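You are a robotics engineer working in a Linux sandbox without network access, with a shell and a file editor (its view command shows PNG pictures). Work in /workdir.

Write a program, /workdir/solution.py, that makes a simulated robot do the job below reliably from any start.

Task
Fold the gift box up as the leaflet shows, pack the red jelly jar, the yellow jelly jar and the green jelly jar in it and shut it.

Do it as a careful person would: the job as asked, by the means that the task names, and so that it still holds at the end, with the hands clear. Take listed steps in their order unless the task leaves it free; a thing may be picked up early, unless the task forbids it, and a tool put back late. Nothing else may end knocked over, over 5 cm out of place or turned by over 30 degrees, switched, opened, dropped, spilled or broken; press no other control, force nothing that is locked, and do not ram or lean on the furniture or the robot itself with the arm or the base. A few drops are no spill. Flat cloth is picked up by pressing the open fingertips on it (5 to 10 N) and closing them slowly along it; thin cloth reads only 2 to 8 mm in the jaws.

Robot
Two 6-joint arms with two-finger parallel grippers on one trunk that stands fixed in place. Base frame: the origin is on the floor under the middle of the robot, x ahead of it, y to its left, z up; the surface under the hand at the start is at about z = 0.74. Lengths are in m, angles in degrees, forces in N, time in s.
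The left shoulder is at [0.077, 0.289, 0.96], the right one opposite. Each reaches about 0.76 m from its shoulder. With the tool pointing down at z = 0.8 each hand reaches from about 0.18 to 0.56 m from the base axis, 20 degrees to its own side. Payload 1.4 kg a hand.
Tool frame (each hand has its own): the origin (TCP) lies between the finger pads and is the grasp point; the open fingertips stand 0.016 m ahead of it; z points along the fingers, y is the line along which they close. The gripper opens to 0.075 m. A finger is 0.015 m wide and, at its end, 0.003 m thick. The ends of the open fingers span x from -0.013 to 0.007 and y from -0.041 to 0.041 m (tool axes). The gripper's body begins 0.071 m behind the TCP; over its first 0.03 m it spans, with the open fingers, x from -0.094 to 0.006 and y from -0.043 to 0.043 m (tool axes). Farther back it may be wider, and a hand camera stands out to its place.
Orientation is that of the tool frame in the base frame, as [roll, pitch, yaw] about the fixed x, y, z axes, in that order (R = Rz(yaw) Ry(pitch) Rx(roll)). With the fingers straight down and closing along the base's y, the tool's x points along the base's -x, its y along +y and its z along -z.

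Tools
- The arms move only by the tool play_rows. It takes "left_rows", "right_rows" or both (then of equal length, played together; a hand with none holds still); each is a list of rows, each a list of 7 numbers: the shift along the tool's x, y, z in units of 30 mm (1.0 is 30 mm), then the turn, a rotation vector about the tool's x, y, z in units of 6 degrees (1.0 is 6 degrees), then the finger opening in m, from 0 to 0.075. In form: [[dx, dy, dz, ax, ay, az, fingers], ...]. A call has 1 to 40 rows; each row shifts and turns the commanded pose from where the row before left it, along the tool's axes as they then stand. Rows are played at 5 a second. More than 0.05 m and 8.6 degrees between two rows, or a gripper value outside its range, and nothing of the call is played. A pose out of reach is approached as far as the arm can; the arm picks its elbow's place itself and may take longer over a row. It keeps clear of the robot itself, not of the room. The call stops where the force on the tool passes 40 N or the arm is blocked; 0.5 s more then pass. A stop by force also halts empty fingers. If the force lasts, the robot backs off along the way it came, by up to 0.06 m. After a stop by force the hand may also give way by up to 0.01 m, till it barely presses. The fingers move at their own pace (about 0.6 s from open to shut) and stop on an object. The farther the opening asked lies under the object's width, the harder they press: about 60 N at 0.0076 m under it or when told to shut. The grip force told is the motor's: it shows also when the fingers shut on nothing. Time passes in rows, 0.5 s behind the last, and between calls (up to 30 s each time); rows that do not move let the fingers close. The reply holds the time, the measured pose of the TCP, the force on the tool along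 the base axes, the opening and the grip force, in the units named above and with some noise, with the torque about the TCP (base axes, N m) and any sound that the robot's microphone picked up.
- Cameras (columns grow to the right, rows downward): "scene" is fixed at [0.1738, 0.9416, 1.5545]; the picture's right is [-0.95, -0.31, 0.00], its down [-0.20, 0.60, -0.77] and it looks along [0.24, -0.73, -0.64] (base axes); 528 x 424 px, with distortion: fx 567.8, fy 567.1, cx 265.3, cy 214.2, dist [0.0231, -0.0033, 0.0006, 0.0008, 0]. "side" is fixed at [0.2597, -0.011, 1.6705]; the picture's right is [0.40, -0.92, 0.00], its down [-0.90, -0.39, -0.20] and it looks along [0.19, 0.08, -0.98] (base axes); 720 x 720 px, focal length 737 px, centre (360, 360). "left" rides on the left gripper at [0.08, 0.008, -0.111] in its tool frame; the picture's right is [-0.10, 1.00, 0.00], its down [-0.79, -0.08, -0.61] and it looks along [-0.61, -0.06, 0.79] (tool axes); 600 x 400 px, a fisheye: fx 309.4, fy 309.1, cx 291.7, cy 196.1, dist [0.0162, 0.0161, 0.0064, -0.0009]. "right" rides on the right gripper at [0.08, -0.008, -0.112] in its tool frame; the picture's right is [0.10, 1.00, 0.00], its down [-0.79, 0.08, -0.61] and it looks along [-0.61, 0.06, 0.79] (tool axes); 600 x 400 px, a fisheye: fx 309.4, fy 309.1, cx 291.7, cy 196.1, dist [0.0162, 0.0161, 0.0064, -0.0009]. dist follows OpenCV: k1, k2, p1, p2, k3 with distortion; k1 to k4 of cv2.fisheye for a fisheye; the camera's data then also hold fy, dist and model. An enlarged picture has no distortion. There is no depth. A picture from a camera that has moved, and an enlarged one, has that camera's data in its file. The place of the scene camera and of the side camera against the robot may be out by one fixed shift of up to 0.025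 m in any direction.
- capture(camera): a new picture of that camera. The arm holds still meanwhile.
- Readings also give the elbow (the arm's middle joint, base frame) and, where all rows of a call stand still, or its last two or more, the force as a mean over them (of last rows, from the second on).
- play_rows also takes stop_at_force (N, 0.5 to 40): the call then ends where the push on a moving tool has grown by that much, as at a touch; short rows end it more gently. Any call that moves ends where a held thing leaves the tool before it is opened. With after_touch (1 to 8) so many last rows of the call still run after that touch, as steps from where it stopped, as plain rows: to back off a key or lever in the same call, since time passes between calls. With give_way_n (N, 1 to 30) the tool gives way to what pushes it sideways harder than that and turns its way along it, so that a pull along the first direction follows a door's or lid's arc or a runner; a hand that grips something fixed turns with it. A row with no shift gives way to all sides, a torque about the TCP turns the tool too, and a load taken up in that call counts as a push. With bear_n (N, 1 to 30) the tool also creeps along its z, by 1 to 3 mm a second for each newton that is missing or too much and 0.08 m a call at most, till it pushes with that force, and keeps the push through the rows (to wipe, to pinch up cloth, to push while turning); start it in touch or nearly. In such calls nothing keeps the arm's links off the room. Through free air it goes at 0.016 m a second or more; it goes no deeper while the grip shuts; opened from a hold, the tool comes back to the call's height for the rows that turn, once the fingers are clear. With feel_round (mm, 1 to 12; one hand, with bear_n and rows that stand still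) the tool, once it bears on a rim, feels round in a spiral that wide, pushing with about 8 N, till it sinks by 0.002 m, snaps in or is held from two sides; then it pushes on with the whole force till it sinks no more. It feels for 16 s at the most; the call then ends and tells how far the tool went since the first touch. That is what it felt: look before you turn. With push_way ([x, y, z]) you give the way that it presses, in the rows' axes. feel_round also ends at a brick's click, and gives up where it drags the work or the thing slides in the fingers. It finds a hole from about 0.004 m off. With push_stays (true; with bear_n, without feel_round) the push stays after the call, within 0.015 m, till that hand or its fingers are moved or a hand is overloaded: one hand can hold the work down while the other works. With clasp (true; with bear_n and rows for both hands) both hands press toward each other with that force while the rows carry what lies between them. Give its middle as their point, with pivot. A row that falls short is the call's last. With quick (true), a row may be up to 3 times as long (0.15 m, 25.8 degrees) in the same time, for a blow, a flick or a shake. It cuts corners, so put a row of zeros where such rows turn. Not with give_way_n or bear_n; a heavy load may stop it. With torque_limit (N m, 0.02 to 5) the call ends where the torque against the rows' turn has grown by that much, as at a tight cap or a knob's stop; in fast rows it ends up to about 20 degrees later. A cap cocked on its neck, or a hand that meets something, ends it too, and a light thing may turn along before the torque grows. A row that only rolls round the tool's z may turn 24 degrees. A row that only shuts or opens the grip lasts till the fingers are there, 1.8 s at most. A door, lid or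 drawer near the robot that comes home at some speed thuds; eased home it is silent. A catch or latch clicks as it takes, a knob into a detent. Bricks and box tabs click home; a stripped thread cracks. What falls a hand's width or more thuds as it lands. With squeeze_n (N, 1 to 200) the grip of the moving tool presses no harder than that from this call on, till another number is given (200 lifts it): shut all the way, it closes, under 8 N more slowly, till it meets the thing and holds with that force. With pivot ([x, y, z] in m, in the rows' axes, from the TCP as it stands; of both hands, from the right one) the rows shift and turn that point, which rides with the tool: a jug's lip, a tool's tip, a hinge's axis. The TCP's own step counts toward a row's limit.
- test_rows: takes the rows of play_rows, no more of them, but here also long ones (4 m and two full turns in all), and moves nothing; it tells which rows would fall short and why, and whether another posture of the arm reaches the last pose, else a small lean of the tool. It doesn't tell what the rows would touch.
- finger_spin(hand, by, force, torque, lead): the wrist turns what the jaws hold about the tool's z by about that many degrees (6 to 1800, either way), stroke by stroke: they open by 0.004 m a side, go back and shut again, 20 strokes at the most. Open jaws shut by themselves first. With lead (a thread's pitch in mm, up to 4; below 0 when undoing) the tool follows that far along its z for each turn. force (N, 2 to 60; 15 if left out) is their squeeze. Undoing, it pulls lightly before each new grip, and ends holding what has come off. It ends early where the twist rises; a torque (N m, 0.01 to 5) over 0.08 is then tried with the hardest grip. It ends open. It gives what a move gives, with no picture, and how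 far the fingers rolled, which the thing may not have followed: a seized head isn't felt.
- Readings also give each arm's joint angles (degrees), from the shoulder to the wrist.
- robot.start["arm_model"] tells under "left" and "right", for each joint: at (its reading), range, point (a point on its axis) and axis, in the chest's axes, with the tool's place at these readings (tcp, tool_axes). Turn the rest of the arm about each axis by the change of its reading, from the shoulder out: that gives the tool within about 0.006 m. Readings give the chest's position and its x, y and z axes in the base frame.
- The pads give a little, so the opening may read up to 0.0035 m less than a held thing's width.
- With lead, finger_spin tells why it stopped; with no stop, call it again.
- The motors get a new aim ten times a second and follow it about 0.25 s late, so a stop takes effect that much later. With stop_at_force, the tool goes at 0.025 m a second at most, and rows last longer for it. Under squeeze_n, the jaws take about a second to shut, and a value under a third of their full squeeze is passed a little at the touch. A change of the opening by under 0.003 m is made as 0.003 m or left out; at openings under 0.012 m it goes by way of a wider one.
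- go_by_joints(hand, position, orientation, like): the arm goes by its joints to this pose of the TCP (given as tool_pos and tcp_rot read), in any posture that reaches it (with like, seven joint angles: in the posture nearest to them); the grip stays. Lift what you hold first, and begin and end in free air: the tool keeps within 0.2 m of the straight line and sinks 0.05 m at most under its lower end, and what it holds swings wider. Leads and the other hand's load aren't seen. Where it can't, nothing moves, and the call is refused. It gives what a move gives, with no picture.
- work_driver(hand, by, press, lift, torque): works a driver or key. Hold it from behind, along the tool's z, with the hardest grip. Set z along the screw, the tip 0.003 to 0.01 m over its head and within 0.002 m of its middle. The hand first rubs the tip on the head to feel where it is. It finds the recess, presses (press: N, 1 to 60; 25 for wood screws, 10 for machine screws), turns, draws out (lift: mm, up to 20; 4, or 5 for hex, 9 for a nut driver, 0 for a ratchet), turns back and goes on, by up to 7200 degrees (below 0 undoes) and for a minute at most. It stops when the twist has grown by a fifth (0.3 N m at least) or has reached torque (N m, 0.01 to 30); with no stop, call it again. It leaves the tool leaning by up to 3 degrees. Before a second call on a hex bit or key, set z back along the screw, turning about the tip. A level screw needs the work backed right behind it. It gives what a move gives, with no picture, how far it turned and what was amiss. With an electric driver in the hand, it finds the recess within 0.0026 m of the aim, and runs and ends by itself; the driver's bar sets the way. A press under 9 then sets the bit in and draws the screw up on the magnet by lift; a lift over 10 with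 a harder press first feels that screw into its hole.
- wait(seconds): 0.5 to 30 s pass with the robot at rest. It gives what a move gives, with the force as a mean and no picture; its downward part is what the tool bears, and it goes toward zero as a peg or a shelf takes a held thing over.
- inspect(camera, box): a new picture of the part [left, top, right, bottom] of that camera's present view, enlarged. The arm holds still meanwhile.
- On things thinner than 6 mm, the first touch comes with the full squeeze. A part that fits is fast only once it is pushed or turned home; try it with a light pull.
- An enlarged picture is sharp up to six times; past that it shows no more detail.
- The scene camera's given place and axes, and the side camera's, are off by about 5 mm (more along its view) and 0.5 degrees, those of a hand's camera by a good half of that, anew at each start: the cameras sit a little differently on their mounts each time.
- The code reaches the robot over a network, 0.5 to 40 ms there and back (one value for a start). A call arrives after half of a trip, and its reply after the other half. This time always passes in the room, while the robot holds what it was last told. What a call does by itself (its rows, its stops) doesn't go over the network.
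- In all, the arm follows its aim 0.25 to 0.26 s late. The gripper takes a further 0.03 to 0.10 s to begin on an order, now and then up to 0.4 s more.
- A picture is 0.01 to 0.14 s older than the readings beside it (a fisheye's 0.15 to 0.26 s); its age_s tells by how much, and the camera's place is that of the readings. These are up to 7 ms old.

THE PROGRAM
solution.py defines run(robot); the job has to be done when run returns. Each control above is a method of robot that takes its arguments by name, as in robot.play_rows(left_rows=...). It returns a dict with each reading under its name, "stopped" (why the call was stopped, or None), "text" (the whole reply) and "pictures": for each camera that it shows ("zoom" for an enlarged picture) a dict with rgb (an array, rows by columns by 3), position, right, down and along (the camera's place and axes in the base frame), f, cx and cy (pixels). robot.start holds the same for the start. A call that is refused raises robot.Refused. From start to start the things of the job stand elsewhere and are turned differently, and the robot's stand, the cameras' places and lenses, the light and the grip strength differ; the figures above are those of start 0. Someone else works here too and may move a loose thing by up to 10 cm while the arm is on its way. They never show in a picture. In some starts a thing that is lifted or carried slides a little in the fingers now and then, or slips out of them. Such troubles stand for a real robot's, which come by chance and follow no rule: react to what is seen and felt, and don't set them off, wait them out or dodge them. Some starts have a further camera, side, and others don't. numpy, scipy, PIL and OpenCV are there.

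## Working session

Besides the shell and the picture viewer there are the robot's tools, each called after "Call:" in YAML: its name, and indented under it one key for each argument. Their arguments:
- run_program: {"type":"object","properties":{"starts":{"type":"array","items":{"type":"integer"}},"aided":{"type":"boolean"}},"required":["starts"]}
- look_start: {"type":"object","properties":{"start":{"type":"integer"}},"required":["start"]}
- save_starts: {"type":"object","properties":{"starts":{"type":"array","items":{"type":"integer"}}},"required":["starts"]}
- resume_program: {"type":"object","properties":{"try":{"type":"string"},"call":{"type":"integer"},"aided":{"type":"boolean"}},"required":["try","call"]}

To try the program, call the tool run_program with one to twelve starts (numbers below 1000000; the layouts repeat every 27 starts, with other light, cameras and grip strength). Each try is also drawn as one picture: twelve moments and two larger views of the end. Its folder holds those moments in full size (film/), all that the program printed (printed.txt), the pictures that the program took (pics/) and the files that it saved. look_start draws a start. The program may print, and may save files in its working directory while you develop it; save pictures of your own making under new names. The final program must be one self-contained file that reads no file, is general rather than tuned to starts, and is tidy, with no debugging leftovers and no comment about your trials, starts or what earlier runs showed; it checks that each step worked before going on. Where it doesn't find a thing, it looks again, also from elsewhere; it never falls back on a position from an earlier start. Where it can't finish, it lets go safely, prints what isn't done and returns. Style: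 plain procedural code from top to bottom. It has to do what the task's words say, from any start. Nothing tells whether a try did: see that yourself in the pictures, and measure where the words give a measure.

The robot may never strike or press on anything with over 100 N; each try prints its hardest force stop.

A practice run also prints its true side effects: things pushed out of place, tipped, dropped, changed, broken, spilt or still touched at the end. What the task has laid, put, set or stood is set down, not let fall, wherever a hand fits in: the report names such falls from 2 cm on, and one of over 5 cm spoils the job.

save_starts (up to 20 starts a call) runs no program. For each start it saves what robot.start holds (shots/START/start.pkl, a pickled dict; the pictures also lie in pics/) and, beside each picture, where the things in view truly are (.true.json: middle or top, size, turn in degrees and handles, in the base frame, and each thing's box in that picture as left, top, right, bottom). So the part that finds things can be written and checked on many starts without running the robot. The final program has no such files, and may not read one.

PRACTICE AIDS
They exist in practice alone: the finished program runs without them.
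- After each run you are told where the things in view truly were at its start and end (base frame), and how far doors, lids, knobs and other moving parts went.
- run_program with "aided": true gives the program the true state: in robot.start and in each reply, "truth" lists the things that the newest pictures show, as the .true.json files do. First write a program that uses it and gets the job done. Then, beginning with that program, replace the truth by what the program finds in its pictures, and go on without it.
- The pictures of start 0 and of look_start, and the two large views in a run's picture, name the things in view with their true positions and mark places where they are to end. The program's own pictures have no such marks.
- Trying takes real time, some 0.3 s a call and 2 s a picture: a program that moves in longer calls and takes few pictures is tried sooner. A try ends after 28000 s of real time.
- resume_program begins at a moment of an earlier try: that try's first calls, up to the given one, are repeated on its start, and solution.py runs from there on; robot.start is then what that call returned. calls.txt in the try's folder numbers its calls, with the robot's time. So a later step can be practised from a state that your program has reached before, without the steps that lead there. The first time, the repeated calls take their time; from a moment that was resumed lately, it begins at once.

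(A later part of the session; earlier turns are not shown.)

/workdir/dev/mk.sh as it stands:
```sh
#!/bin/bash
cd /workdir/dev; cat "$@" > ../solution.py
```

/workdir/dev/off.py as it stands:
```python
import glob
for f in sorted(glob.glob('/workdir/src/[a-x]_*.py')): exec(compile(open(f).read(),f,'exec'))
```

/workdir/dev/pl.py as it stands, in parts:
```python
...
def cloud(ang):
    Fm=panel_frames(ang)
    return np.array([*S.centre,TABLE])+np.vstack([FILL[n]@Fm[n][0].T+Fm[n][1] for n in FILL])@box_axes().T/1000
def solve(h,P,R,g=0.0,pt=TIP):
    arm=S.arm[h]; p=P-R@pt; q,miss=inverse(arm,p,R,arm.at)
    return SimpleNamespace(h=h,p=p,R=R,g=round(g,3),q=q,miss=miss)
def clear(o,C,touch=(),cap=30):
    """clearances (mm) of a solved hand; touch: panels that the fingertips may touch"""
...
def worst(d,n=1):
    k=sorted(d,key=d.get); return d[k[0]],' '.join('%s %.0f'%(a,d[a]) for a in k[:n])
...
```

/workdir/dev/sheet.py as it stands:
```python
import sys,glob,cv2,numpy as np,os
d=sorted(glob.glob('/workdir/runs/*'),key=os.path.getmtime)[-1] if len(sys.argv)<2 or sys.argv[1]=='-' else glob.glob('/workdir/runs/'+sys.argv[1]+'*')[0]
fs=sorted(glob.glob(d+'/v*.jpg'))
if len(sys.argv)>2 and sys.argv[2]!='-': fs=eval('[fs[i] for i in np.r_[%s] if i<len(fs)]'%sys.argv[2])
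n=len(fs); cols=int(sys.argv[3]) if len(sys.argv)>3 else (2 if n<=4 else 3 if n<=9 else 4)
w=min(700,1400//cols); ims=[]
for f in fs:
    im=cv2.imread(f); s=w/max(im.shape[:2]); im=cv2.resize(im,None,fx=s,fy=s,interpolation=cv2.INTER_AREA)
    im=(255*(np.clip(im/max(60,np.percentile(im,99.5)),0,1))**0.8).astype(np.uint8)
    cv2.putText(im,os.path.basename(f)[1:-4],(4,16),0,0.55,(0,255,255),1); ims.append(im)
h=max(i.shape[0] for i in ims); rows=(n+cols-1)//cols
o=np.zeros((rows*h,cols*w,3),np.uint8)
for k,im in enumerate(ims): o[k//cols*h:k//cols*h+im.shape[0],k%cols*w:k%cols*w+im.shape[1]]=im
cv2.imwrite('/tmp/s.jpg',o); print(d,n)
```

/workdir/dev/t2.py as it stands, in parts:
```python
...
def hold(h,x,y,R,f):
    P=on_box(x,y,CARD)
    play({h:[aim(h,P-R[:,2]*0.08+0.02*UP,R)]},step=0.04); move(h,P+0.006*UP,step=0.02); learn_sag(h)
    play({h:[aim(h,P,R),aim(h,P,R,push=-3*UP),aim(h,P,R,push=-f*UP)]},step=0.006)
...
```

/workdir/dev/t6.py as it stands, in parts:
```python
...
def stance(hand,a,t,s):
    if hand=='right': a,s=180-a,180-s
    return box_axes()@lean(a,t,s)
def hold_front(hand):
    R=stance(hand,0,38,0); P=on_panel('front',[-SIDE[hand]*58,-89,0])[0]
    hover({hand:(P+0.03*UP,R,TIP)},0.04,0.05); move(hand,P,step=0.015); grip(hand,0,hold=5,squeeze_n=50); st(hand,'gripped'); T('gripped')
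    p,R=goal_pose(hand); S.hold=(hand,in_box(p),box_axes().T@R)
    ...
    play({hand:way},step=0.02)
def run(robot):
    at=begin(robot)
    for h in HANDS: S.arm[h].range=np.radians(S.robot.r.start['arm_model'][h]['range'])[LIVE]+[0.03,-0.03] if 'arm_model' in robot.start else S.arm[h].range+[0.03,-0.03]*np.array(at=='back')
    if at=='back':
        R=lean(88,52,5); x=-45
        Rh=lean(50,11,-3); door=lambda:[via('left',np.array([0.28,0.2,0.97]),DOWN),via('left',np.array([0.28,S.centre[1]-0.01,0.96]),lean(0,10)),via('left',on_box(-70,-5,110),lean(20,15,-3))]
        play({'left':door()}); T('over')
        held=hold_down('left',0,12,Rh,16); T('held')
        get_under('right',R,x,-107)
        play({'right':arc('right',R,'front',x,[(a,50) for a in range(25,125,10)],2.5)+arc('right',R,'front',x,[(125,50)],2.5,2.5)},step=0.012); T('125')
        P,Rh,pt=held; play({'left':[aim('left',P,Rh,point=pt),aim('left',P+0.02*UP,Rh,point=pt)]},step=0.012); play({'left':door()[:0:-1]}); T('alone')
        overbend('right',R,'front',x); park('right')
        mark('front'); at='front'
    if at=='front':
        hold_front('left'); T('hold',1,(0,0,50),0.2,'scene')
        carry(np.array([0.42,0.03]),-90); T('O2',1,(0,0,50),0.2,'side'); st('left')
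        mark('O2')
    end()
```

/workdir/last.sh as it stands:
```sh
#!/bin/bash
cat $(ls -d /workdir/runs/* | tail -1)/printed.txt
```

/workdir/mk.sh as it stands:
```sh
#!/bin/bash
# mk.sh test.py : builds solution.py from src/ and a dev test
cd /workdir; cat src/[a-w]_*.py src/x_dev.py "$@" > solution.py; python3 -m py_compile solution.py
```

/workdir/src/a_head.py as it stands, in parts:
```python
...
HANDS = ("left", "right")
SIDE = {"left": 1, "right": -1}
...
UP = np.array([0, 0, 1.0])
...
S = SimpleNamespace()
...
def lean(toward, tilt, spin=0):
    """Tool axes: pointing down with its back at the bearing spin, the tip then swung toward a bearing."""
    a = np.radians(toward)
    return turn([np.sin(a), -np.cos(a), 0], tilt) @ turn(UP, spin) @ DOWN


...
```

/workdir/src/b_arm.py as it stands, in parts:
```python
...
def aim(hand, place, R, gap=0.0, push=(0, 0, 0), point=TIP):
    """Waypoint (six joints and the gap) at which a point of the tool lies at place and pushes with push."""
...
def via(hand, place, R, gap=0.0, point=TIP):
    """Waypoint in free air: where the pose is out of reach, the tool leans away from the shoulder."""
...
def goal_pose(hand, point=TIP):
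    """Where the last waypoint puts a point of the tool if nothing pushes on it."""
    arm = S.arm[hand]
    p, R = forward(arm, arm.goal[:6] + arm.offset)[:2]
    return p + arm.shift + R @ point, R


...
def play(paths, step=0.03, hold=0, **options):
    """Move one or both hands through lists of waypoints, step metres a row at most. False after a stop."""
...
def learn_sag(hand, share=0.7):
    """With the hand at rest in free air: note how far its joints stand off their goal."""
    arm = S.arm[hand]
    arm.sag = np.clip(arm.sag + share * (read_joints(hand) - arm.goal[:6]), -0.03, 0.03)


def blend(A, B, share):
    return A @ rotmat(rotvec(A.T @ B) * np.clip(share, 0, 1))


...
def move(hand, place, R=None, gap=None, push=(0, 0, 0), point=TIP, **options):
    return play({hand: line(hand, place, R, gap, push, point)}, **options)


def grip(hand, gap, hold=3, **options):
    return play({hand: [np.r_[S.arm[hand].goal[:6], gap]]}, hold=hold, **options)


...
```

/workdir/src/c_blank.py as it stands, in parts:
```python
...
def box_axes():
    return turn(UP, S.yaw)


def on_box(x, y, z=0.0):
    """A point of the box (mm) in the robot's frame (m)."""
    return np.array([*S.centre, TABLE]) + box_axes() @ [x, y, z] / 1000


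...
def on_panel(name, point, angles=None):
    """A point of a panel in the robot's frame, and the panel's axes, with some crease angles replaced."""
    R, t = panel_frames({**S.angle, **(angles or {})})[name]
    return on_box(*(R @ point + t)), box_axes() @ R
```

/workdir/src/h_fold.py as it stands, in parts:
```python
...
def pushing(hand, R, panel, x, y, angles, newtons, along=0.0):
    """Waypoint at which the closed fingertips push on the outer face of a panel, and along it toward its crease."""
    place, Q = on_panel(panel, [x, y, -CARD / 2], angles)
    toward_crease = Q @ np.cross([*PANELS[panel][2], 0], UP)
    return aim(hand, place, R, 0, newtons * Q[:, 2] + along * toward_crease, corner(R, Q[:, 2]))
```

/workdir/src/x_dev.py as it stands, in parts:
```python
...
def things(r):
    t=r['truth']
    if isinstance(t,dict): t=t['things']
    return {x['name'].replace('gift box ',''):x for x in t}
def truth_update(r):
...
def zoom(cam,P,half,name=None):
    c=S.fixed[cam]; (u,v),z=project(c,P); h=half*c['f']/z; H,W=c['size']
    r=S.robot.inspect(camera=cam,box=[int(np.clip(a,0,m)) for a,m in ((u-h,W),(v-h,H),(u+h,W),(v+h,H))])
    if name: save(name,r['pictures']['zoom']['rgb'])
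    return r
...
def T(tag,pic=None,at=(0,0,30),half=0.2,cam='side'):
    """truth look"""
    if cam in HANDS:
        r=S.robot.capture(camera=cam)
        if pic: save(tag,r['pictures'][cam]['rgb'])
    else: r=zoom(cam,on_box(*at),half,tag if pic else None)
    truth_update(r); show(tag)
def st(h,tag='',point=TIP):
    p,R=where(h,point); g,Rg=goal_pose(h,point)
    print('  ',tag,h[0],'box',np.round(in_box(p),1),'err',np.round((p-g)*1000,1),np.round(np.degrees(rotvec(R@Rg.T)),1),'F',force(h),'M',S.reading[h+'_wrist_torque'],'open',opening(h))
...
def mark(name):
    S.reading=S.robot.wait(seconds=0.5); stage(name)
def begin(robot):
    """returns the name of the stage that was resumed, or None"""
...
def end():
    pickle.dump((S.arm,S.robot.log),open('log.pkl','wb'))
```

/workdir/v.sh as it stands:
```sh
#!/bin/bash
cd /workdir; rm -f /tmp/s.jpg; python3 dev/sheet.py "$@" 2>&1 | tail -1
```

View /tmp/s.jpg

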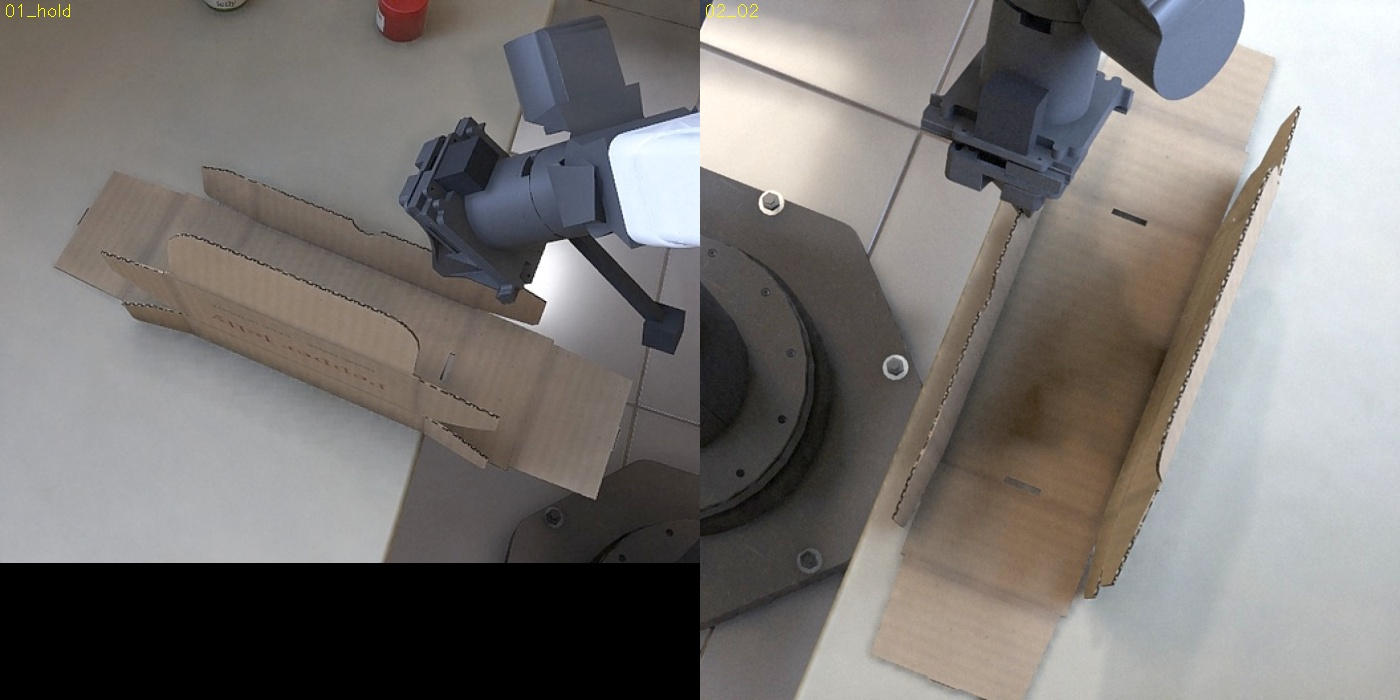

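```bash
cd /workdir; python3 - <<'E'
s=open('dev/t6.py').read()
s=s[:s.index('def run(robot)')]
open('dev/lib2.py','w').write(s)
E
cat > dev/t7.py <<'E'
def fold_ear(hand,wall,top=163):
    e=-SIDE[hand]; ear=wall+' ear'+('+' if e>0 else '-'); s=1 if wall=='back' else -1
    if wall=='back': Rs=lambda b:blend(stance(hand,25,50,-30),stance(hand,20,40,-45),(b-20)/140); r,z=35,15
    else: Rs=lambda b:stance(hand,0,38,0); r,z=32,32
    W=lambda b,F=0,rr=r:pushing(hand,Rs(b),ear,e*(88.5+rr),s*(51+z),{ear:b,wall:S.angle[wall] if b<90 else S.angle[wall]-(5 if s>0 else 0)},F)
    P,Q=on_panel(ear,[e*(88.5+r),s*(51+z),0],{ear:-35}); out=box_axes()@[e,0,0]
    play({hand:[via(hand,P+0.08*out+0.07*UP,Rs(0)),aim(hand,P+0.05*out+0.01*UP,Rs(0))]}); learn_sag(hand)
    play({hand:[W(-35)]},step=0.02); T('at',1,(e*90,0,30),0.13,'side')
    play({hand:[W(b,1.2) for b in range(-15,100,15)]},step=0.012); T('90',1,(e*90,0,30),0.13,'side')
    play({hand:[W(b,1.2) for b in [*range(105,top-5,15),top]]},step=0.01); st(hand,'top'); T('top',1,(e*90,0,30),0.13,'side')
    play({hand:[W(b) for b in range(top-15,50,-20)]},step=0.015)
    p,R=goal_pose(hand); move(hand,p-0.12*R[:,2]); T('done')
def release():
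    hand=S.hold[0]; p,R=goal_pose(hand); grip(hand,0.035,hold=3); move(hand,p+0.05*UP); move(hand,p+0.05*UP-0.08*R[:,2])
def run(robot):
    at=begin(robot)
    if at=='O2':
        fold_ear('right','back'); fold_ear('right','front')
        hand=S.hold; release(); T('released')
        hold_front('right'); 
        fold_ear('left','back'); fold_ear('left','front')
        mark('ears')
    end()
E
./mk.sh dev/lib2.py dev/t7.py
```

```text
(no output)
```

Call:
resume_program:
  try: "038_start19"
  call: 208
  aided: true

```text
start 19: the program crashed; ended at 302 s after 37 calls; force stops 0; side effects: gift front is still touched; picture: runs/039_start19/film.png
truly, at the start (base frame, m): gift box middle [0.478, 0.036, 0.741], turned -84.0 degrees; red jelly jar middle [0.467, -0.251, 0.761], turned 82.0 degrees; gift box inside top [0.482, 0.036, 0.742], turned -84.0 degrees; yellow jelly jar middle [0.615, -0.329, 0.761], turned 88.0 degrees; green jelly jar middle [0.62, -0.232, 0.761], turned -156.0 degrees; gift box front wall middle [0.399, 0.027, 0.741], turned to 0.0 degrees (shut 90.0, open 0.0); gift box left front ear middle [0.389, 0.138, 0.741], turned to -0.0 degrees (shut 90.0, open 0.0); gift box right inner wall middle [0.497, -0.145, 0.741], turned to -0.0 degrees (shut 90.0, open 0.0); gift box right front ear middle [0.411, -0.083, 0.741], turned to -0.0 degrees (shut 90.0, open 0.0); gift box right wall top middle [0.493, -0.115, 0.741], turned to -0.0 degrees (shut 90.0, open 0.0); gift box right outer wall middle [0.49, -0.084, 0.741], turned to -0.0 degrees (shut 90.0, open 0.0); gift box left outer wall middle [0.466, 0.155, 0.741], turned to -0.0 degrees (shut 90.0, open 0.0); gift box left wall top middle [0.462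, 0.186, 0.741], turned to -0.0 degrees (shut 90.0, open 0.0); gift box left inner wall middle [0.459, 0.216, 0.741], turned to -0.0 degrees (shut 90.0, open 0.0); gift box right back ear middle [0.567, -0.066, 0.741], turned to 0.0 degrees (shut 90.0, open 0.0); gift box back wall middle [0.558, 0.044, 0.741], turned to -0.0 degrees (shut 90.0, open 0.0)
truly, at the end (base frame, m): gift box middle [0.416, 0.032, 0.741], turned -91.0 degrees; red jelly jar middle [0.467, -0.251, 0.761], turned 82.0 degrees; gift box inside top [0.42, 0.032, 0.742], turned -91.0 degrees; yellow jelly jar middle [0.615, -0.329, 0.761], turned 88.0 degrees; green jelly jar middle [0.62, -0.232, 0.761], turned -156.0 degrees; gift box left back ear middle [0.459, 0.122, 0.775], turned to 86.1 degrees (shut 90.0, open 0.0); gift box right front ear middle [0.386, -0.057, 0.768], turned to 85.4 degrees (shut 90.0, open 0.0); gift box left outer wall middle [0.418, 0.152, 0.741], turned to 0.0 degrees (shut 90.0, open 0.0); gift box left wall top middle [0.418, 0.184, 0.741], turned to -0.0 degrees (shut 90.0, open 0.0); gift box front wall middle [0.365, 0.033, 0.77], turned to 90.2 degrees (shut 90.0, open 0.0); gift box left inner wall middle [0.418, 0.214, 0.741], turned to -0.0 degrees (shut 90.0, open 0.0); gift box left front ear middle [0.364, 0.144, 0.768], turned to -5.9 degrees (shut 90.0, open 0.0); gift box right outer wall middle [0.414, -0.088, 0.741], turned to 0.6 degrees (shut 90.0, open 0.0); gift box left lid wing middle [0.513, 0.135, 0.84], turned to 1.0 degrees (shut 90.0, open 0.0); gift box right back ear middle [0.457, -0.059, 0.775], turned to 83.2 degrees (shut 90.0, open 0.0); gift box right wall top middle [0.414, -0.119, 0.742], turned to 0.0 degrees (shut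 90.0, open 0.0)
truly, parts that move: gift box front wall turns from 90 (shut) to 0 (open) degrees: 0 at the start, 0 to 152.7 on the way, 90.2 at the end; gift box left front ear turns from 90 (shut) to 0 (open) degrees: -0 at the start, -16 to -0 on the way, -5.9 at the end; gift box right inner wall turns from 90 (shut) to 0 (open) degrees: -0 at the start, -0 to -0 on the way, -0 at the end; gift box right front ear turns from 90 (shut) to 0 (open) degrees: -0 at the start, -16.2 to 166.5 on the way, 85.4 at the end; gift box right wall top turns from 90 (shut) to 0 (open) degrees: -0 at the start, -0 to -0 on the way, 0 at the end; gift box right outer wall turns from 90 (shut) to 0 (open) degrees: -0 at the start, -0.1 to 0.9 on the way, 0.6 at the end; gift box left outer wall turns from 90 (shut) to 0 (open) degrees: -0 at the start, -2.1 to 0.1 on the way, 0 at the end; gift box left wall top turns from 90 (shut) to 0 (open) degrees: -0 at the start, -0 to -0 on the way, -0 at the end
70 frontE-=-6 frontE+=-6 backE-=-8 backE+=164 tuck=16 | c [421.1  35.8] yaw -88.5 
>> at front=90 back=70 frontE-=-6 frontE+=-6 backE-=-8 backE+=83 tuck=16 | c [421.   35.6] yaw -88.5 
>> 90 front=90 back=70 frontE-=-6 frontE+=99 backE-=-8 backE+=83 tuck=16 | c [421.1  35.6] yaw -88.5 
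   top r box [ 62.6 -38.4  27.8] err [ 4.9 -0.2 -0.9] [-0.1 -1.6  0. ] F [ 0.   0.3 -0.5] M [0.01, -0.02, 0.02] open 0.0
>> top front=90 back=70 frontE-=-6 frontE+=166 backE-=-8 backE+=83 tuck=16 | c [420.3  35. ] yaw -89.0 
>> done front=90 back=70 frontE-=-6 frontE+=85 backE-=-8 backE+=83 tuck=16 | c [420.3  34.9] yaw -89.1 
>> released front=82 back=70 frontE-=-6 frontE+=85 backE-=-8 backE+=83 tuck=16 | c [420.3  34.9] yaw -89.0 
   gripped r box [ 57.8 -54.5  37.9] err [ 2.   0.2 -0.5] [ 0.1 -0.4 -0.4] F [-1.5  0.   0.4] M [0.03, -0.02, -0.01] open 0.0016
>> gripped front=89 back=70 frontE-=-6 frontE+=85 backE-=-8 backE+=83 tuck=16 | c [416.   35.1] yaw -89.7 
>> at front=91 back=69 frontE-=-6 frontE+=85 backE-=-16 backE+=83 tuck=16 | c [416.8  31.4] yaw -91.6 tilt 1
>> 90 front=90 back=72 frontE-=-6 frontE+=85 backE-=94 backE+=83 tuck=16 | c [416.2  31.2] yaw -91.6 
   top l box [-50.9  47.5  23.1] err [ 3.5 -1.7  2.2] [ 0.2 -0.1 -0.2] F [-0.7  0.7  0. ] M [-0.03, 0.01, -0.05] open 0.0
>> top front=90 back=66 frontE-=-6 frontE+=85 backE-=170 backE+=83 tuck=16 | c [416.   31.7] yaw -91.2 
Traceback (most recent call last):
  File "solution.py", line 718, in run
    fold_ear('left','back'); fold_ear('left','front')
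    ~~~~~~~~^^^^^^^^^^^^^^^
  File "solution.py", line 709, in fold_ear
    p,R=goal_pose(hand); move(hand,p-0.12*R[:,2]); T('done')
                         ~~~~^^^^^^^^^^^^^^^^^^^^
  File "solution.py", line 222, in move
    return play({hand: line(hand, place, R, gap, push, point)}, **options)
                       ~~~~^^^^^^^^^^^^^^^^^^^^^^^^^^^^^^^^^^
  File "solution.py", line 217, in line
    return [aim(hand, p0 + (place - p0) * t, R0 @ rotmat(swing * t), gap, push, point)
            ~~~^^^^^^^^^^^^^^^^^^^^^^^^^^^^^^^^^^^^^^^^^^^^^^^^^^^^^^^^^^^^^^^^^^^^^^^
  File "solution.py", line 135, in aim
    raise Trouble("the %s hand cannot reach %s" % (hand, np.round(place, 3)))
<run_path>.Trouble: the left hand cannot reach [0.424 0.199 0.826]
```

```bash
cd /workdir; ./last.sh | head -n 16; ./v.sh
```

```text
resumed 038_start19_O2 259_374_100_790_264_-398_996 259_374_100_790_264_-398_996
>> at front=90 back=80 frontE-=-6 frontE+=-6 backE-=-8 backE+=-23 tuck=16 | c [422.2  34.7] yaw -88.2 
>> 90 front=91 back=84 frontE-=-6 frontE+=-6 backE-=-8 backE+=90 tuck=16 | c [422.   37.4] yaw -87.3 
   top r box [52.1 42.6 20.9] err [1.4 0.  0.4] [-0.2 -0.1  0.1] F [-1.5 -0.2  0.5] M [0.0, 0.0, 0.02] open 0.0
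>> top front=91 back=70 frontE-=-6 frontE+=-6 backE-=-8 backE+=164 tuck=16 | c [421.7  37. ] yaw -87.8 
>> done front=90 back=70 frontE-=-6 frontE+=-6 backE-=-8 backE+=164 tuck=16 | c [421.1  35.8] yaw -88.5 
>> at front=90 back=70 frontE-=-6 frontE+=-6 backE-=-8 backE+=83 tuck=16 | c [421.   35.6] yaw -88.5 
>> 90 front=90 back=70 frontE-=-6 frontE+=99 backE-=-8 backE+=83 tuck=16 | c [421.1  35.6] yaw -88.5 
   top r box [ 62.6 -38.4  27.8] err [ 4.9 -0.2 -0.9] [-0.1 -1.6  0. ] F [ 0.   0.3 -0.5] M [0.01, -0.02, 0.02] open 0.0
>> top front=90 back=70 frontE-=-6 frontE+=166 backE-=-8 backE+=83 tuck=16 | c [420.3  35. ] yaw -89.0 
>> done front=90 back=70 frontE-=-6 frontE+=85 backE-=-8 backE+=83 tuck=16 | c [420.3  34.9] yaw -89.1 
>> released front=82 back=70 frontE-=-6 frontE+=85 backE-=-8 backE+=83 tuck=16 | c [420.3  34.9] yaw -89.0 
   gripped r box [ 57.8 -54.5  37.9] err [ 2.   0.2 -0.5] [ 0.1 -0.4 -0.4] F [-1.5  0.   0.4] M [0.03, -0.02, -0.01] open 0.0016
>> gripped front=89 back=70 frontE-=-6 frontE+=85 backE-=-8 backE+=83 tuck=16 | c [416.   35.1] yaw -89.7 
>> at front=91 back=69 frontE-=-6 frontE+=85 backE-=-16 backE+=83 tuck=16 | c [416.8  31.4] yaw -91.6 tilt 1
>> 90 front=90 back=72 frontE-=-6 frontE+=85 backE-=94 backE+=83 tuck=16 | c [416.2  31.2] yaw -91.6 
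/workdir/runs/039_start19 9
```

View /tmp/s.jpg

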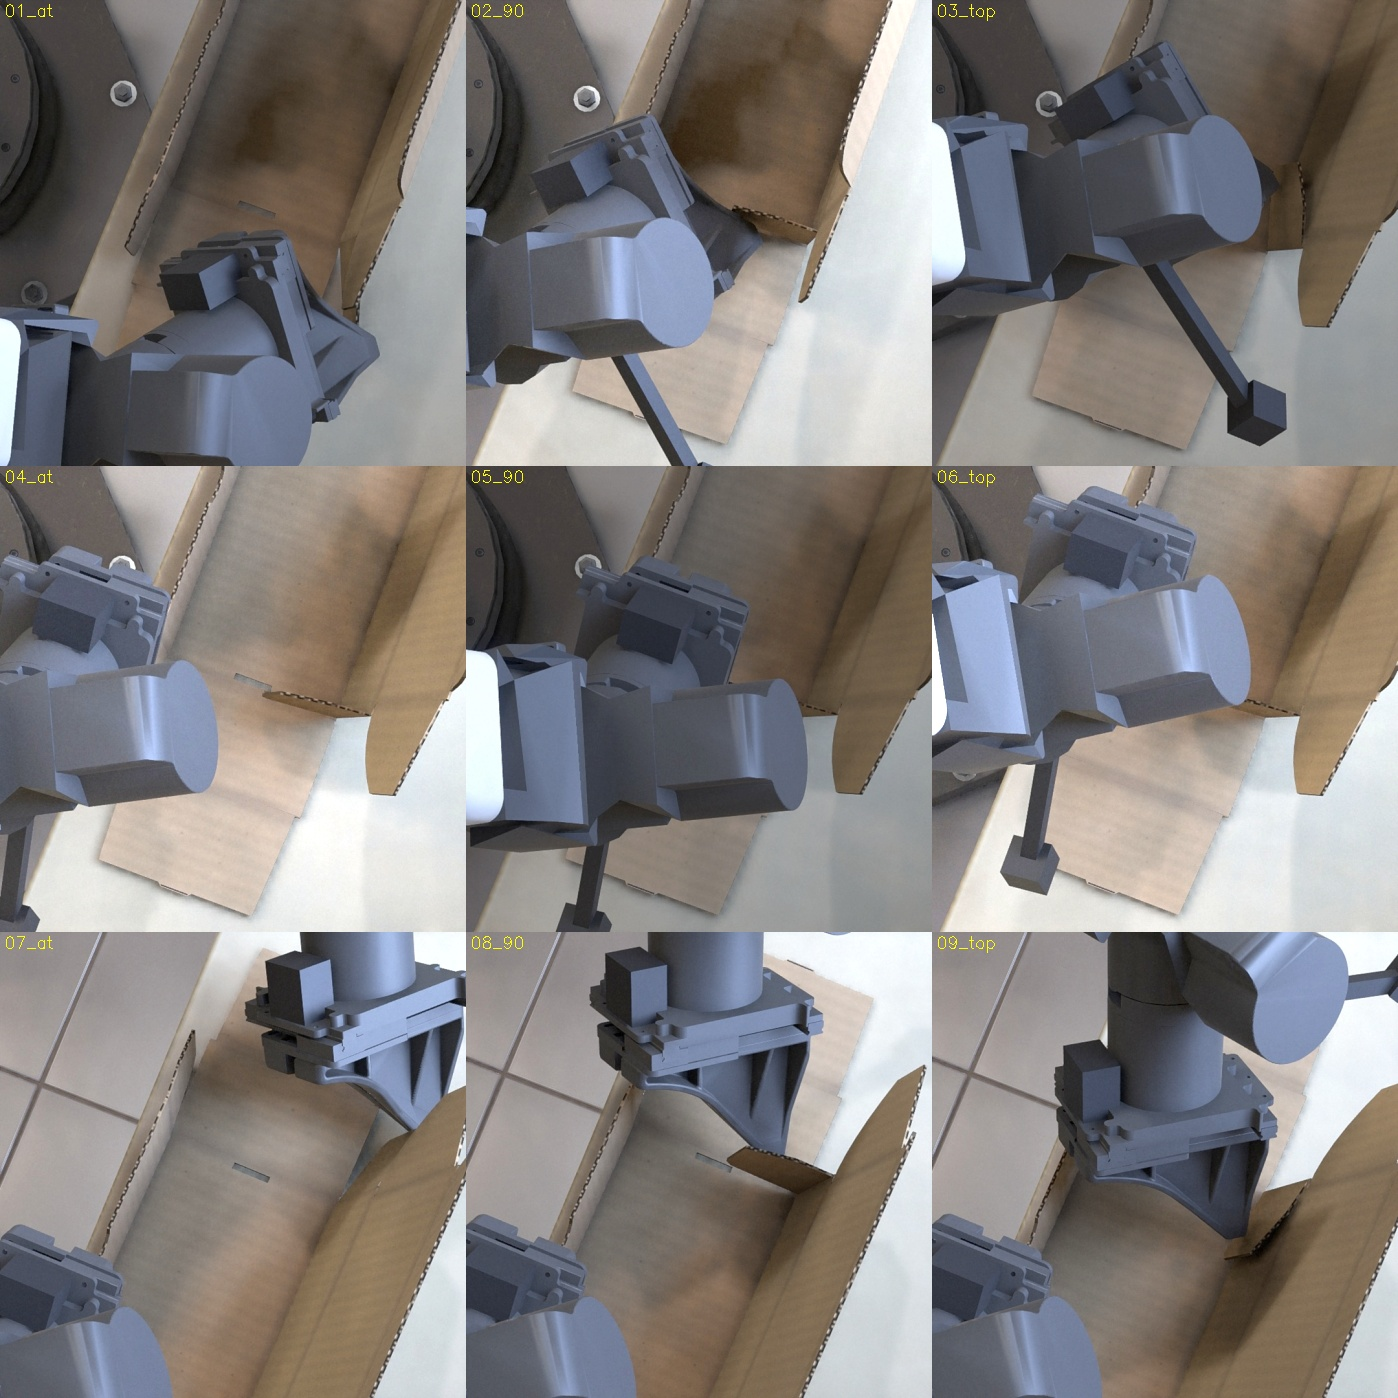

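```bash
cd /workdir; cat > dev/t8.py <<'E'
def B(tag):
    r=zoom('side',on_box(0,0,50),0.2); t=things(r); print(tag,'t=%.0f'%S.reading['clock'],[ (k,t[k]['now']) for k in ('back wall','lid','front wall') if k in t]); truth_update(r)
def W(s): S.reading=S.robot.wait(seconds=s); B('wait')
def run(robot):
    at=begin(robot)
    B('0'); W(15); W(30); W(30)
    h='right'; R=stance(h,0,50,90)
    def at_(a,side): 
        P,Q=on_panel('back',[112,51+112,-side*7],{'back':a}); return aim(h,P,R)
    def out(a):
        P,Q=on_panel('back',[190,51+112,0],{'back':a}); return aim(h,P,R)
    play({h:[out(55),at_(60,1)]}); B('behind')
    for top in (92,110):
        play({h:[at_(a,1) for a in np.linspace(70,top,5)]},step=0.01); B('pushed')
        play({h:[at_(a,1) for a in np.linspace(top,60,8)]},step=0.005); B('released'); W(10); W(30)
    R=stance(h,0,50,-30)
    play({h:[aim(h,on_panel('back',[190,163,0],{'back':55})[0],stance(h,0,50,90)),out(110),at_(105,-1)]}); B('front')
    for low in (60,45):
        play({h:[at_(a,-1) for a in np.linspace(100,low,8)]},step=0.01); B('pushed back')
        play({h:[at_(a,-1) for a in np.linspace(low,100,8)]},step=0.005); B('released'); W(10); W(30)
    end()
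E
./mk.sh dev/lib2.py dev/t8.py
```

```text
(no output)
```

Call:
resume_program:
  try: "038_start19"
  call: 208
  aided: true

```text
start 19: the program crashed; ended at 336 s after 7 calls; force stops 0; side effects: gift front is still touched; picture: runs/040_start19/film.png
truly, at the start (base frame, m): gift box middle [0.478, 0.036, 0.741], turned -84.0 degrees; red jelly jar middle [0.467, -0.251, 0.761], turned 82.0 degrees; gift box inside top [0.482, 0.036, 0.742], turned -84.0 degrees; yellow jelly jar middle [0.615, -0.329, 0.761], turned 88.0 degrees; green jelly jar middle [0.62, -0.232, 0.761], turned -156.0 degrees; gift box front wall middle [0.399, 0.027, 0.741], turned to 0.0 degrees (shut 90.0, open 0.0); gift box left front ear middle [0.389, 0.138, 0.741], turned to -0.0 degrees (shut 90.0, open 0.0); gift box right inner wall middle [0.497, -0.145, 0.741], turned to -0.0 degrees (shut 90.0, open 0.0); gift box right front ear middle [0.411, -0.083, 0.741], turned to -0.0 degrees (shut 90.0, open 0.0); gift box right wall top middle [0.493, -0.115, 0.741], turned to -0.0 degrees (shut 90.0, open 0.0); gift box right outer wall middle [0.49, -0.084, 0.741], turned to -0.0 degrees (shut 90.0, open 0.0); gift box left outer wall middle [0.466, 0.155, 0.741], turned to -0.0 degrees (shut 90.0, open 0.0); gift box left wall top middle [0.462, 0.186, 0.741], turned to -0.0 degrees (shut 90.0, open 0.0); gift box left inner wall middle [0.459, 0.216, 0.741], turned to -0.0 degrees (shut 90.0, open 0.0); gift box right back ear middle [0.567, -0.066, 0.741], turned to 0.0 degrees (shut 90.0, open 0.0); gift box back wall middle [0.558, 0.044, 0.741], turned to -0.0 degrees (shut 90.0, open 0.0)
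truly, at the end (base frame, m): gift box middle [0.425, 0.031, 0.741], turned -90.0 degrees; red jelly jar middle [0.467, -0.251, 0.761], turned 82.0 degrees; gift box inside top [0.429, 0.031, 0.742], turned -90.0 degrees; yellow jelly jar middle [0.615, -0.329, 0.761], turned 88.0 degrees; green jelly jar middle [0.62, -0.232, 0.761], turned -156.0 degrees; gift box left front ear middle [0.37, 0.141, 0.769], turned to -5.9 degrees (shut 90.0, open 0.0); gift box front wall middle [0.373, 0.031, 0.77], turned to 88.8 degrees (shut 90.0, open 0.0); gift box left outer wall middle [0.424, 0.151, 0.742], turned to -0.8 degrees (shut 90.0, open 0.0); gift box left wall top middle [0.424, 0.182, 0.741], turned to 0.0 degrees (shut 90.0, open 0.0); gift box left back ear middle [0.483, 0.141, 0.768], turned to -8.2 degrees (shut 90.0, open 0.0); gift box back wall middle [0.481, 0.031, 0.77], turned to 79.8 degrees (shut 90.0, open 0.0); gift box left inner wall middle [0.424, 0.213, 0.741], turned to 0.0 degrees (shut 90.0, open 0.0); gift box left lid wing middle [0.494, 0.135, 0.849], turned to 0.9 degrees (shut 90.0, open 0.0); gift box lid middle [0.495, 0.031, 0.848], turned to 0.1 degrees (shut 90.0, open 0.0); gift box right front ear middle [0.372, -0.08, 0.768], turned to -5.9 degrees (shut 90.0, open 0.0); gift box tuck flap middle [0.501, 0.03, 0.922], turned to 15.5 degrees (shut 90.0, open 0.0)
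truly, parts that move: gift box front wall turns from 90 (shut) to 0 (open) degrees: 0 at the start, 0 to 88.8 on the way, 88.8 at the end; gift box left front ear turns from 90 (shut) to 0 (open) degrees: -0 at the start, -5.9 to -0 on the way, -5.9 at the end; gift box right inner wall turns from 90 (shut) to 0 (open) degrees: -0 at the start, -0 to -0 on the way, -0 at the end; gift box right front ear turns from 90 (shut) to 0 (open) degrees: -0 at the start, -6 to -0 on the way, -5.9 at the end; gift box right wall top turns from 90 (shut) to 0 (open) degrees: -0 at the start, -0 to -0 on the way, -0 at the end; gift box right outer wall turns from 90 (shut) to 0 (open) degrees: -0 at the start, -0 to -0 on the way, -0 at the end; gift box left outer wall turns from 90 (shut) to 0 (open) degrees: -0 at the start, -1.9 to -0 on the way, -0.8 at the end; gift box left wall top turns from 90 (shut) to 0 (open) degrees: -0 at the start, -0 to -0 on the way, 0 at the end
resumed 038_start19_O2 259_374_100_790_264_-398_996 259_374_100_790_264_-398_996
0 t=259 [('back wall', 79.8), ('lid', 0.1), ('front wall', 88.7)]
wait t=275 [('back wall', 79.8), ('lid', 0.1), ('front wall', 88.7)]
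wait t=305 [('back wall', 79.8), ('lid', 0.1), ('front wall', 88.8)]
wait t=336 [('back wall', 79.8), ('lid', 0.1), ('front wall', 88.8)]
Traceback (most recent call last):
  File "solution.py", line 709, in run
    play({h:[out(55),at_(60,1)]}); B('behind')
             ~~~^^^^
  File "solution.py", line 708, in out
    P,Q=on_panel('back',[190,51+112,0],{'back':a}); return aim(h,P,R)
                                                           ~~~^^^^^^^
  File "solution.py", line 135, in aim
    raise Trouble("the %s hand cannot reach %s" % (hand, np.round(place, 3)))
<run_path>.Trouble: the right hand cannot reach [ 0.541 -0.158  0.833]
```

```bash
cd /workdir; python3 - <<'E'
s=open('dev/t8.py').read()
s=s.replace("W(15); W(30); W(30)","").replace("; W(10); W(30)","").replace("B('0'); ","B('0')")
s=s.replace("R=stance(h,0,50,90)\n","R=stance(h,10,40,0)\n").replace("return aim(h,P,R)","return via(h,P,R)").replace("[112,51+112","[108,51+118")
s=s.replace("    R=stance(h,0,50,-30)\n","").replace("aim(h,on_panel('back',[190,163,0],{'back':55})[0],stance(h,0,50,90))","out(55)").replace("[190,51+112,0]","[175,51+112,0]")
s=s.replace("(92,110)","(90,100,115)").replace("(60,45)","(70,60,50,40)").replace("play({h:[at_(a,-1) for a in np.linspace(100,low,8)]}","play({h:[at_(a,-1) for a in np.linspace(90,low,8)]}").replace("np.linspace(low,100,8)","np.linspace(low,90,8)")
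open('dev/t8.py','w').write(s)
E
./mk.sh dev/lib2.py dev/t8.py
```

```text
(no output)
```

Call:
resume_program:
  try: "038_start19"
  call: 208
  aided: true

```text
start 19: the program ran to its end; ended at 319 s after 33 calls; force stops 0; side effects: gift front is still touched; picture: runs/041_start19/film.png
truly, at the start (base frame, m): gift box middle [0.478, 0.036, 0.741], turned -84.0 degrees; red jelly jar middle [0.467, -0.251, 0.761], turned 82.0 degrees; gift box inside top [0.482, 0.036, 0.742], turned -84.0 degrees; yellow jelly jar middle [0.615, -0.329, 0.761], turned 88.0 degrees; green jelly jar middle [0.62, -0.232, 0.761], turned -156.0 degrees; gift box front wall middle [0.399, 0.027, 0.741], turned to 0.0 degrees (shut 90.0, open 0.0); gift box left front ear middle [0.389, 0.138, 0.741], turned to -0.0 degrees (shut 90.0, open 0.0); gift box right inner wall middle [0.497, -0.145, 0.741], turned to -0.0 degrees (shut 90.0, open 0.0); gift box right front ear middle [0.411, -0.083, 0.741], turned to -0.0 degrees (shut 90.0, open 0.0); gift box right wall top middle [0.493, -0.115, 0.741], turned to -0.0 degrees (shut 90.0, open 0.0); gift box right outer wall middle [0.49, -0.084, 0.741], turned to -0.0 degrees (shut 90.0, open 0.0); gift box left outer wall middle [0.466, 0.155, 0.741], turned to -0.0 degrees (shut 90.0, open 0.0); gift box left wall top middle [0.462, 0.186, 0.741], turned to -0.0 degrees (shut 90.0, open 0.0); gift box left inner wall middle [0.459, 0.216, 0.741], turned to -0.0 degrees (shut 90.0, open 0.0); gift box right back ear middle [0.567, -0.066, 0.741], turned to 0.0 degrees (shut 90.0, open 0.0); gift box back wall middle [0.558, 0.044, 0.741], turned to -0.0 degrees (shut 90.0, open 0.0)
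truly, at the end (base frame, m): gift box middle [0.424, 0.03, 0.741], turned -90.0 degrees; red jelly jar middle [0.467, -0.251, 0.761], turned 82.0 degrees; gift box inside top [0.428, 0.03, 0.742], turned -90.0 degrees; yellow jelly jar middle [0.615, -0.329, 0.761], turned 88.0 degrees; green jelly jar middle [0.62, -0.232, 0.761], turned -156.0 degrees; gift box left front ear middle [0.37, 0.141, 0.769], turned to -5.9 degrees (shut 90.0, open 0.0); gift box front wall middle [0.372, 0.03, 0.77], turned to 88.7 degrees (shut 90.0, open 0.0); gift box right lid wing middle [0.532, -0.074, 0.834], turned to -1.5 degrees (shut 90.0, open 0.0); gift box left outer wall middle [0.423, 0.15, 0.741], turned to -0.2 degrees (shut 90.0, open 0.0); gift box right back ear middle [0.491, -0.08, 0.763], turned to -5.2 degrees (shut 90.0, open 0.0); gift box left wall top middle [0.423, 0.182, 0.741], turned to -0.0 degrees (shut 90.0, open 0.0); gift box left back ear middle [0.49, 0.141, 0.764], turned to -5.2 degrees (shut 90.0, open 0.0); gift box right outer wall middle [0.424, -0.09, 0.741], turned to 0.8 degrees (shut 90.0, open 0.0); gift box left inner wall middle [0.423, 0.212, 0.741], turned to -0.0 degrees (shut 90.0, open 0.0); gift box back wall middle [0.49, 0.03, 0.766], turned to 59.1 degrees (shut 90.0, open 0.0); gift box right wall top middle [0.424, -0.121, 0.742], turned to 0.0 degrees (shut 90.0, open 0.0)
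truly, parts that move: gift box front wall turns from 90 (shut) to 0 (open) degrees: 0 at the start, 0 to 88.8 on the way, 88.7 at the end; gift box left front ear turns from 90 (shut) to 0 (open) degrees: -0 at the start, -5.9 to -0 on the way, -5.9 at the end; gift box right inner wall turns from 90 (shut) to 0 (open) degrees: -0 at the start, -0 to -0 on the way, -0 at the end; gift box right front ear turns from 90 (shut) to 0 (open) degrees: -0 at the start, -6 to -0 on the way, -6 at the end; gift box right wall top turns from 90 (shut) to 0 (open) degrees: -0 at the start, -0 to -0 on the way, 0 at the end; gift box right outer wall turns from 90 (shut) to 0 (open) degrees: -0 at the start, -0 to 0.9 on the way, 0.8 at the end; gift box left outer wall turns from 90 (shut) to 0 (open) degrees: -0 at the start, -1.9 to -0 on the way, -0.2 at the end; gift box left wall top turns from 90 (shut) to 0 (open) degrees: -0 at the start, -0 to -0 on the way, -0 at the end
resumed 038_start19_O2 259_374_100_790_264_-398_996 259_374_100_790_264_-398_996
0 t=259 [('back wall', 79.8), ('lid', 0.1), ('front wall', 88.7)]
behind t=263 [('back wall', 79.8), ('lid', 0.1), ('front wall', 88.7)]
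pushed t=266 [('back wall', 92.0), ('lid', 0.2), ('front wall', 88.8)]
released t=270 [('back wall', 83.8), ('lid', 0.2), ('front wall', 88.8)]
pushed t=272 [('back wall', 99.4), ('lid', 0.7), ('front wall', 88.8)]
released t=277 [('back wall', 83.9), ('lid', 0.7), ('front wall', 88.8)]
pushed t=281 [('back wall', 109.2), ('lid', 1.2), ('front wall', 88.8)]
released t=287 [('back wall', 83.9), ('lid', 1.2), ('front wall', 88.7)]
front t=290 [('back wall', 83.9), ('lid', 1.2), ('front wall', 88.8)]
pushed back t=292 [('back wall', 72.4), ('lid', 0.7), ('front wall', 88.8)]
released t=296 [('back wall', 72.4), ('lid', 0.7), ('front wall', 88.8)]
pushed back t=298 [('back wall', 63.2), ('lid', -0.0), ('front wall', 88.8)]
released t=302 [('back wall', 63.2), ('front wall', 88.8)]
pushed back t=305 [('back wall', 54.2), ('lid', -0.5), ('front wall', 88.8)]
released t=310 [('back wall', 59.3), ('front wall', 88.7)]
pushed back t=314 [('back wall', 44.6), ('lid', -1.0), ('front wall', 88.7)]
released t=319 [('back wall', 59.1), ('front wall', 88.7)]
```

```bash
cd /workdir; cat >> dev/pl.py <<'E'
def stance(hand,a,t,s):
    if hand=='right': a,s=180-a,180-s
    return box_axes()@lean(a,t,s)
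E
cat > /tmp/p1.py <<'E'
exec(open('/workdir/dev/pl.py').read())
S.centre=np.array([0.42,0.03]); S.yaw=-90; S.angle={'back':80,'front':90,'tuck':15,'back ear+':-8,'back ear-':-8}
C=cloud(S.angle)
for L in ((25,50,-30),(10,50,-15),(0,45,0),(0,50,-25),(-10,50,-35),(0,55,-40),(10,55,-40)):
  out=[]
  for h in HANDS:
    e=-SIDE[h]; R=stance(h,*L)
    for dx in (0,25):
        P=on_panel('back ear'+'-+'[e>0],[e*(88.5+37+dx),66,-9])[0]
        out.append(worst(clear(solve(h,P,R),C))[1])
  print(L,out)
E
python3 /tmp/p1.py
```

```text
(25, 50, -30) ['tip+1/back ear- 2', 'tip+1/back ear- 11', 'tip-1/back ear+ 2', 'tip-1/back ear+ 11']
(10, 50, -15) ['plate/wing- -2', 'root+1/wing- 14', 'plate/wing+ -2', 'root-1/wing+ 14']
(0, 45, 0) ['plate/wing- -10', 'root+1/wing- 0', 'plate/wing+ -10', 'root-1/wing+ 0']
(0, 50, -25) ['plate/wing- -3', 'q6 3', 'plate/wing+ -3', 'tip+1/back ear+ 15']
(-10, 50, -35) ['MISS -128', 'MISS -145', 'plate/wing+ -3', 'MISS -102']
(0, 55, -40) ['MISS -134', 'MISS -155', 'tip+1/back ear+ 2', 'MISS -103']
(10, 55, -40) ['MISS -105', 'MISS -126', 'tip-1/back ear+ 2', 'q6 7']
```

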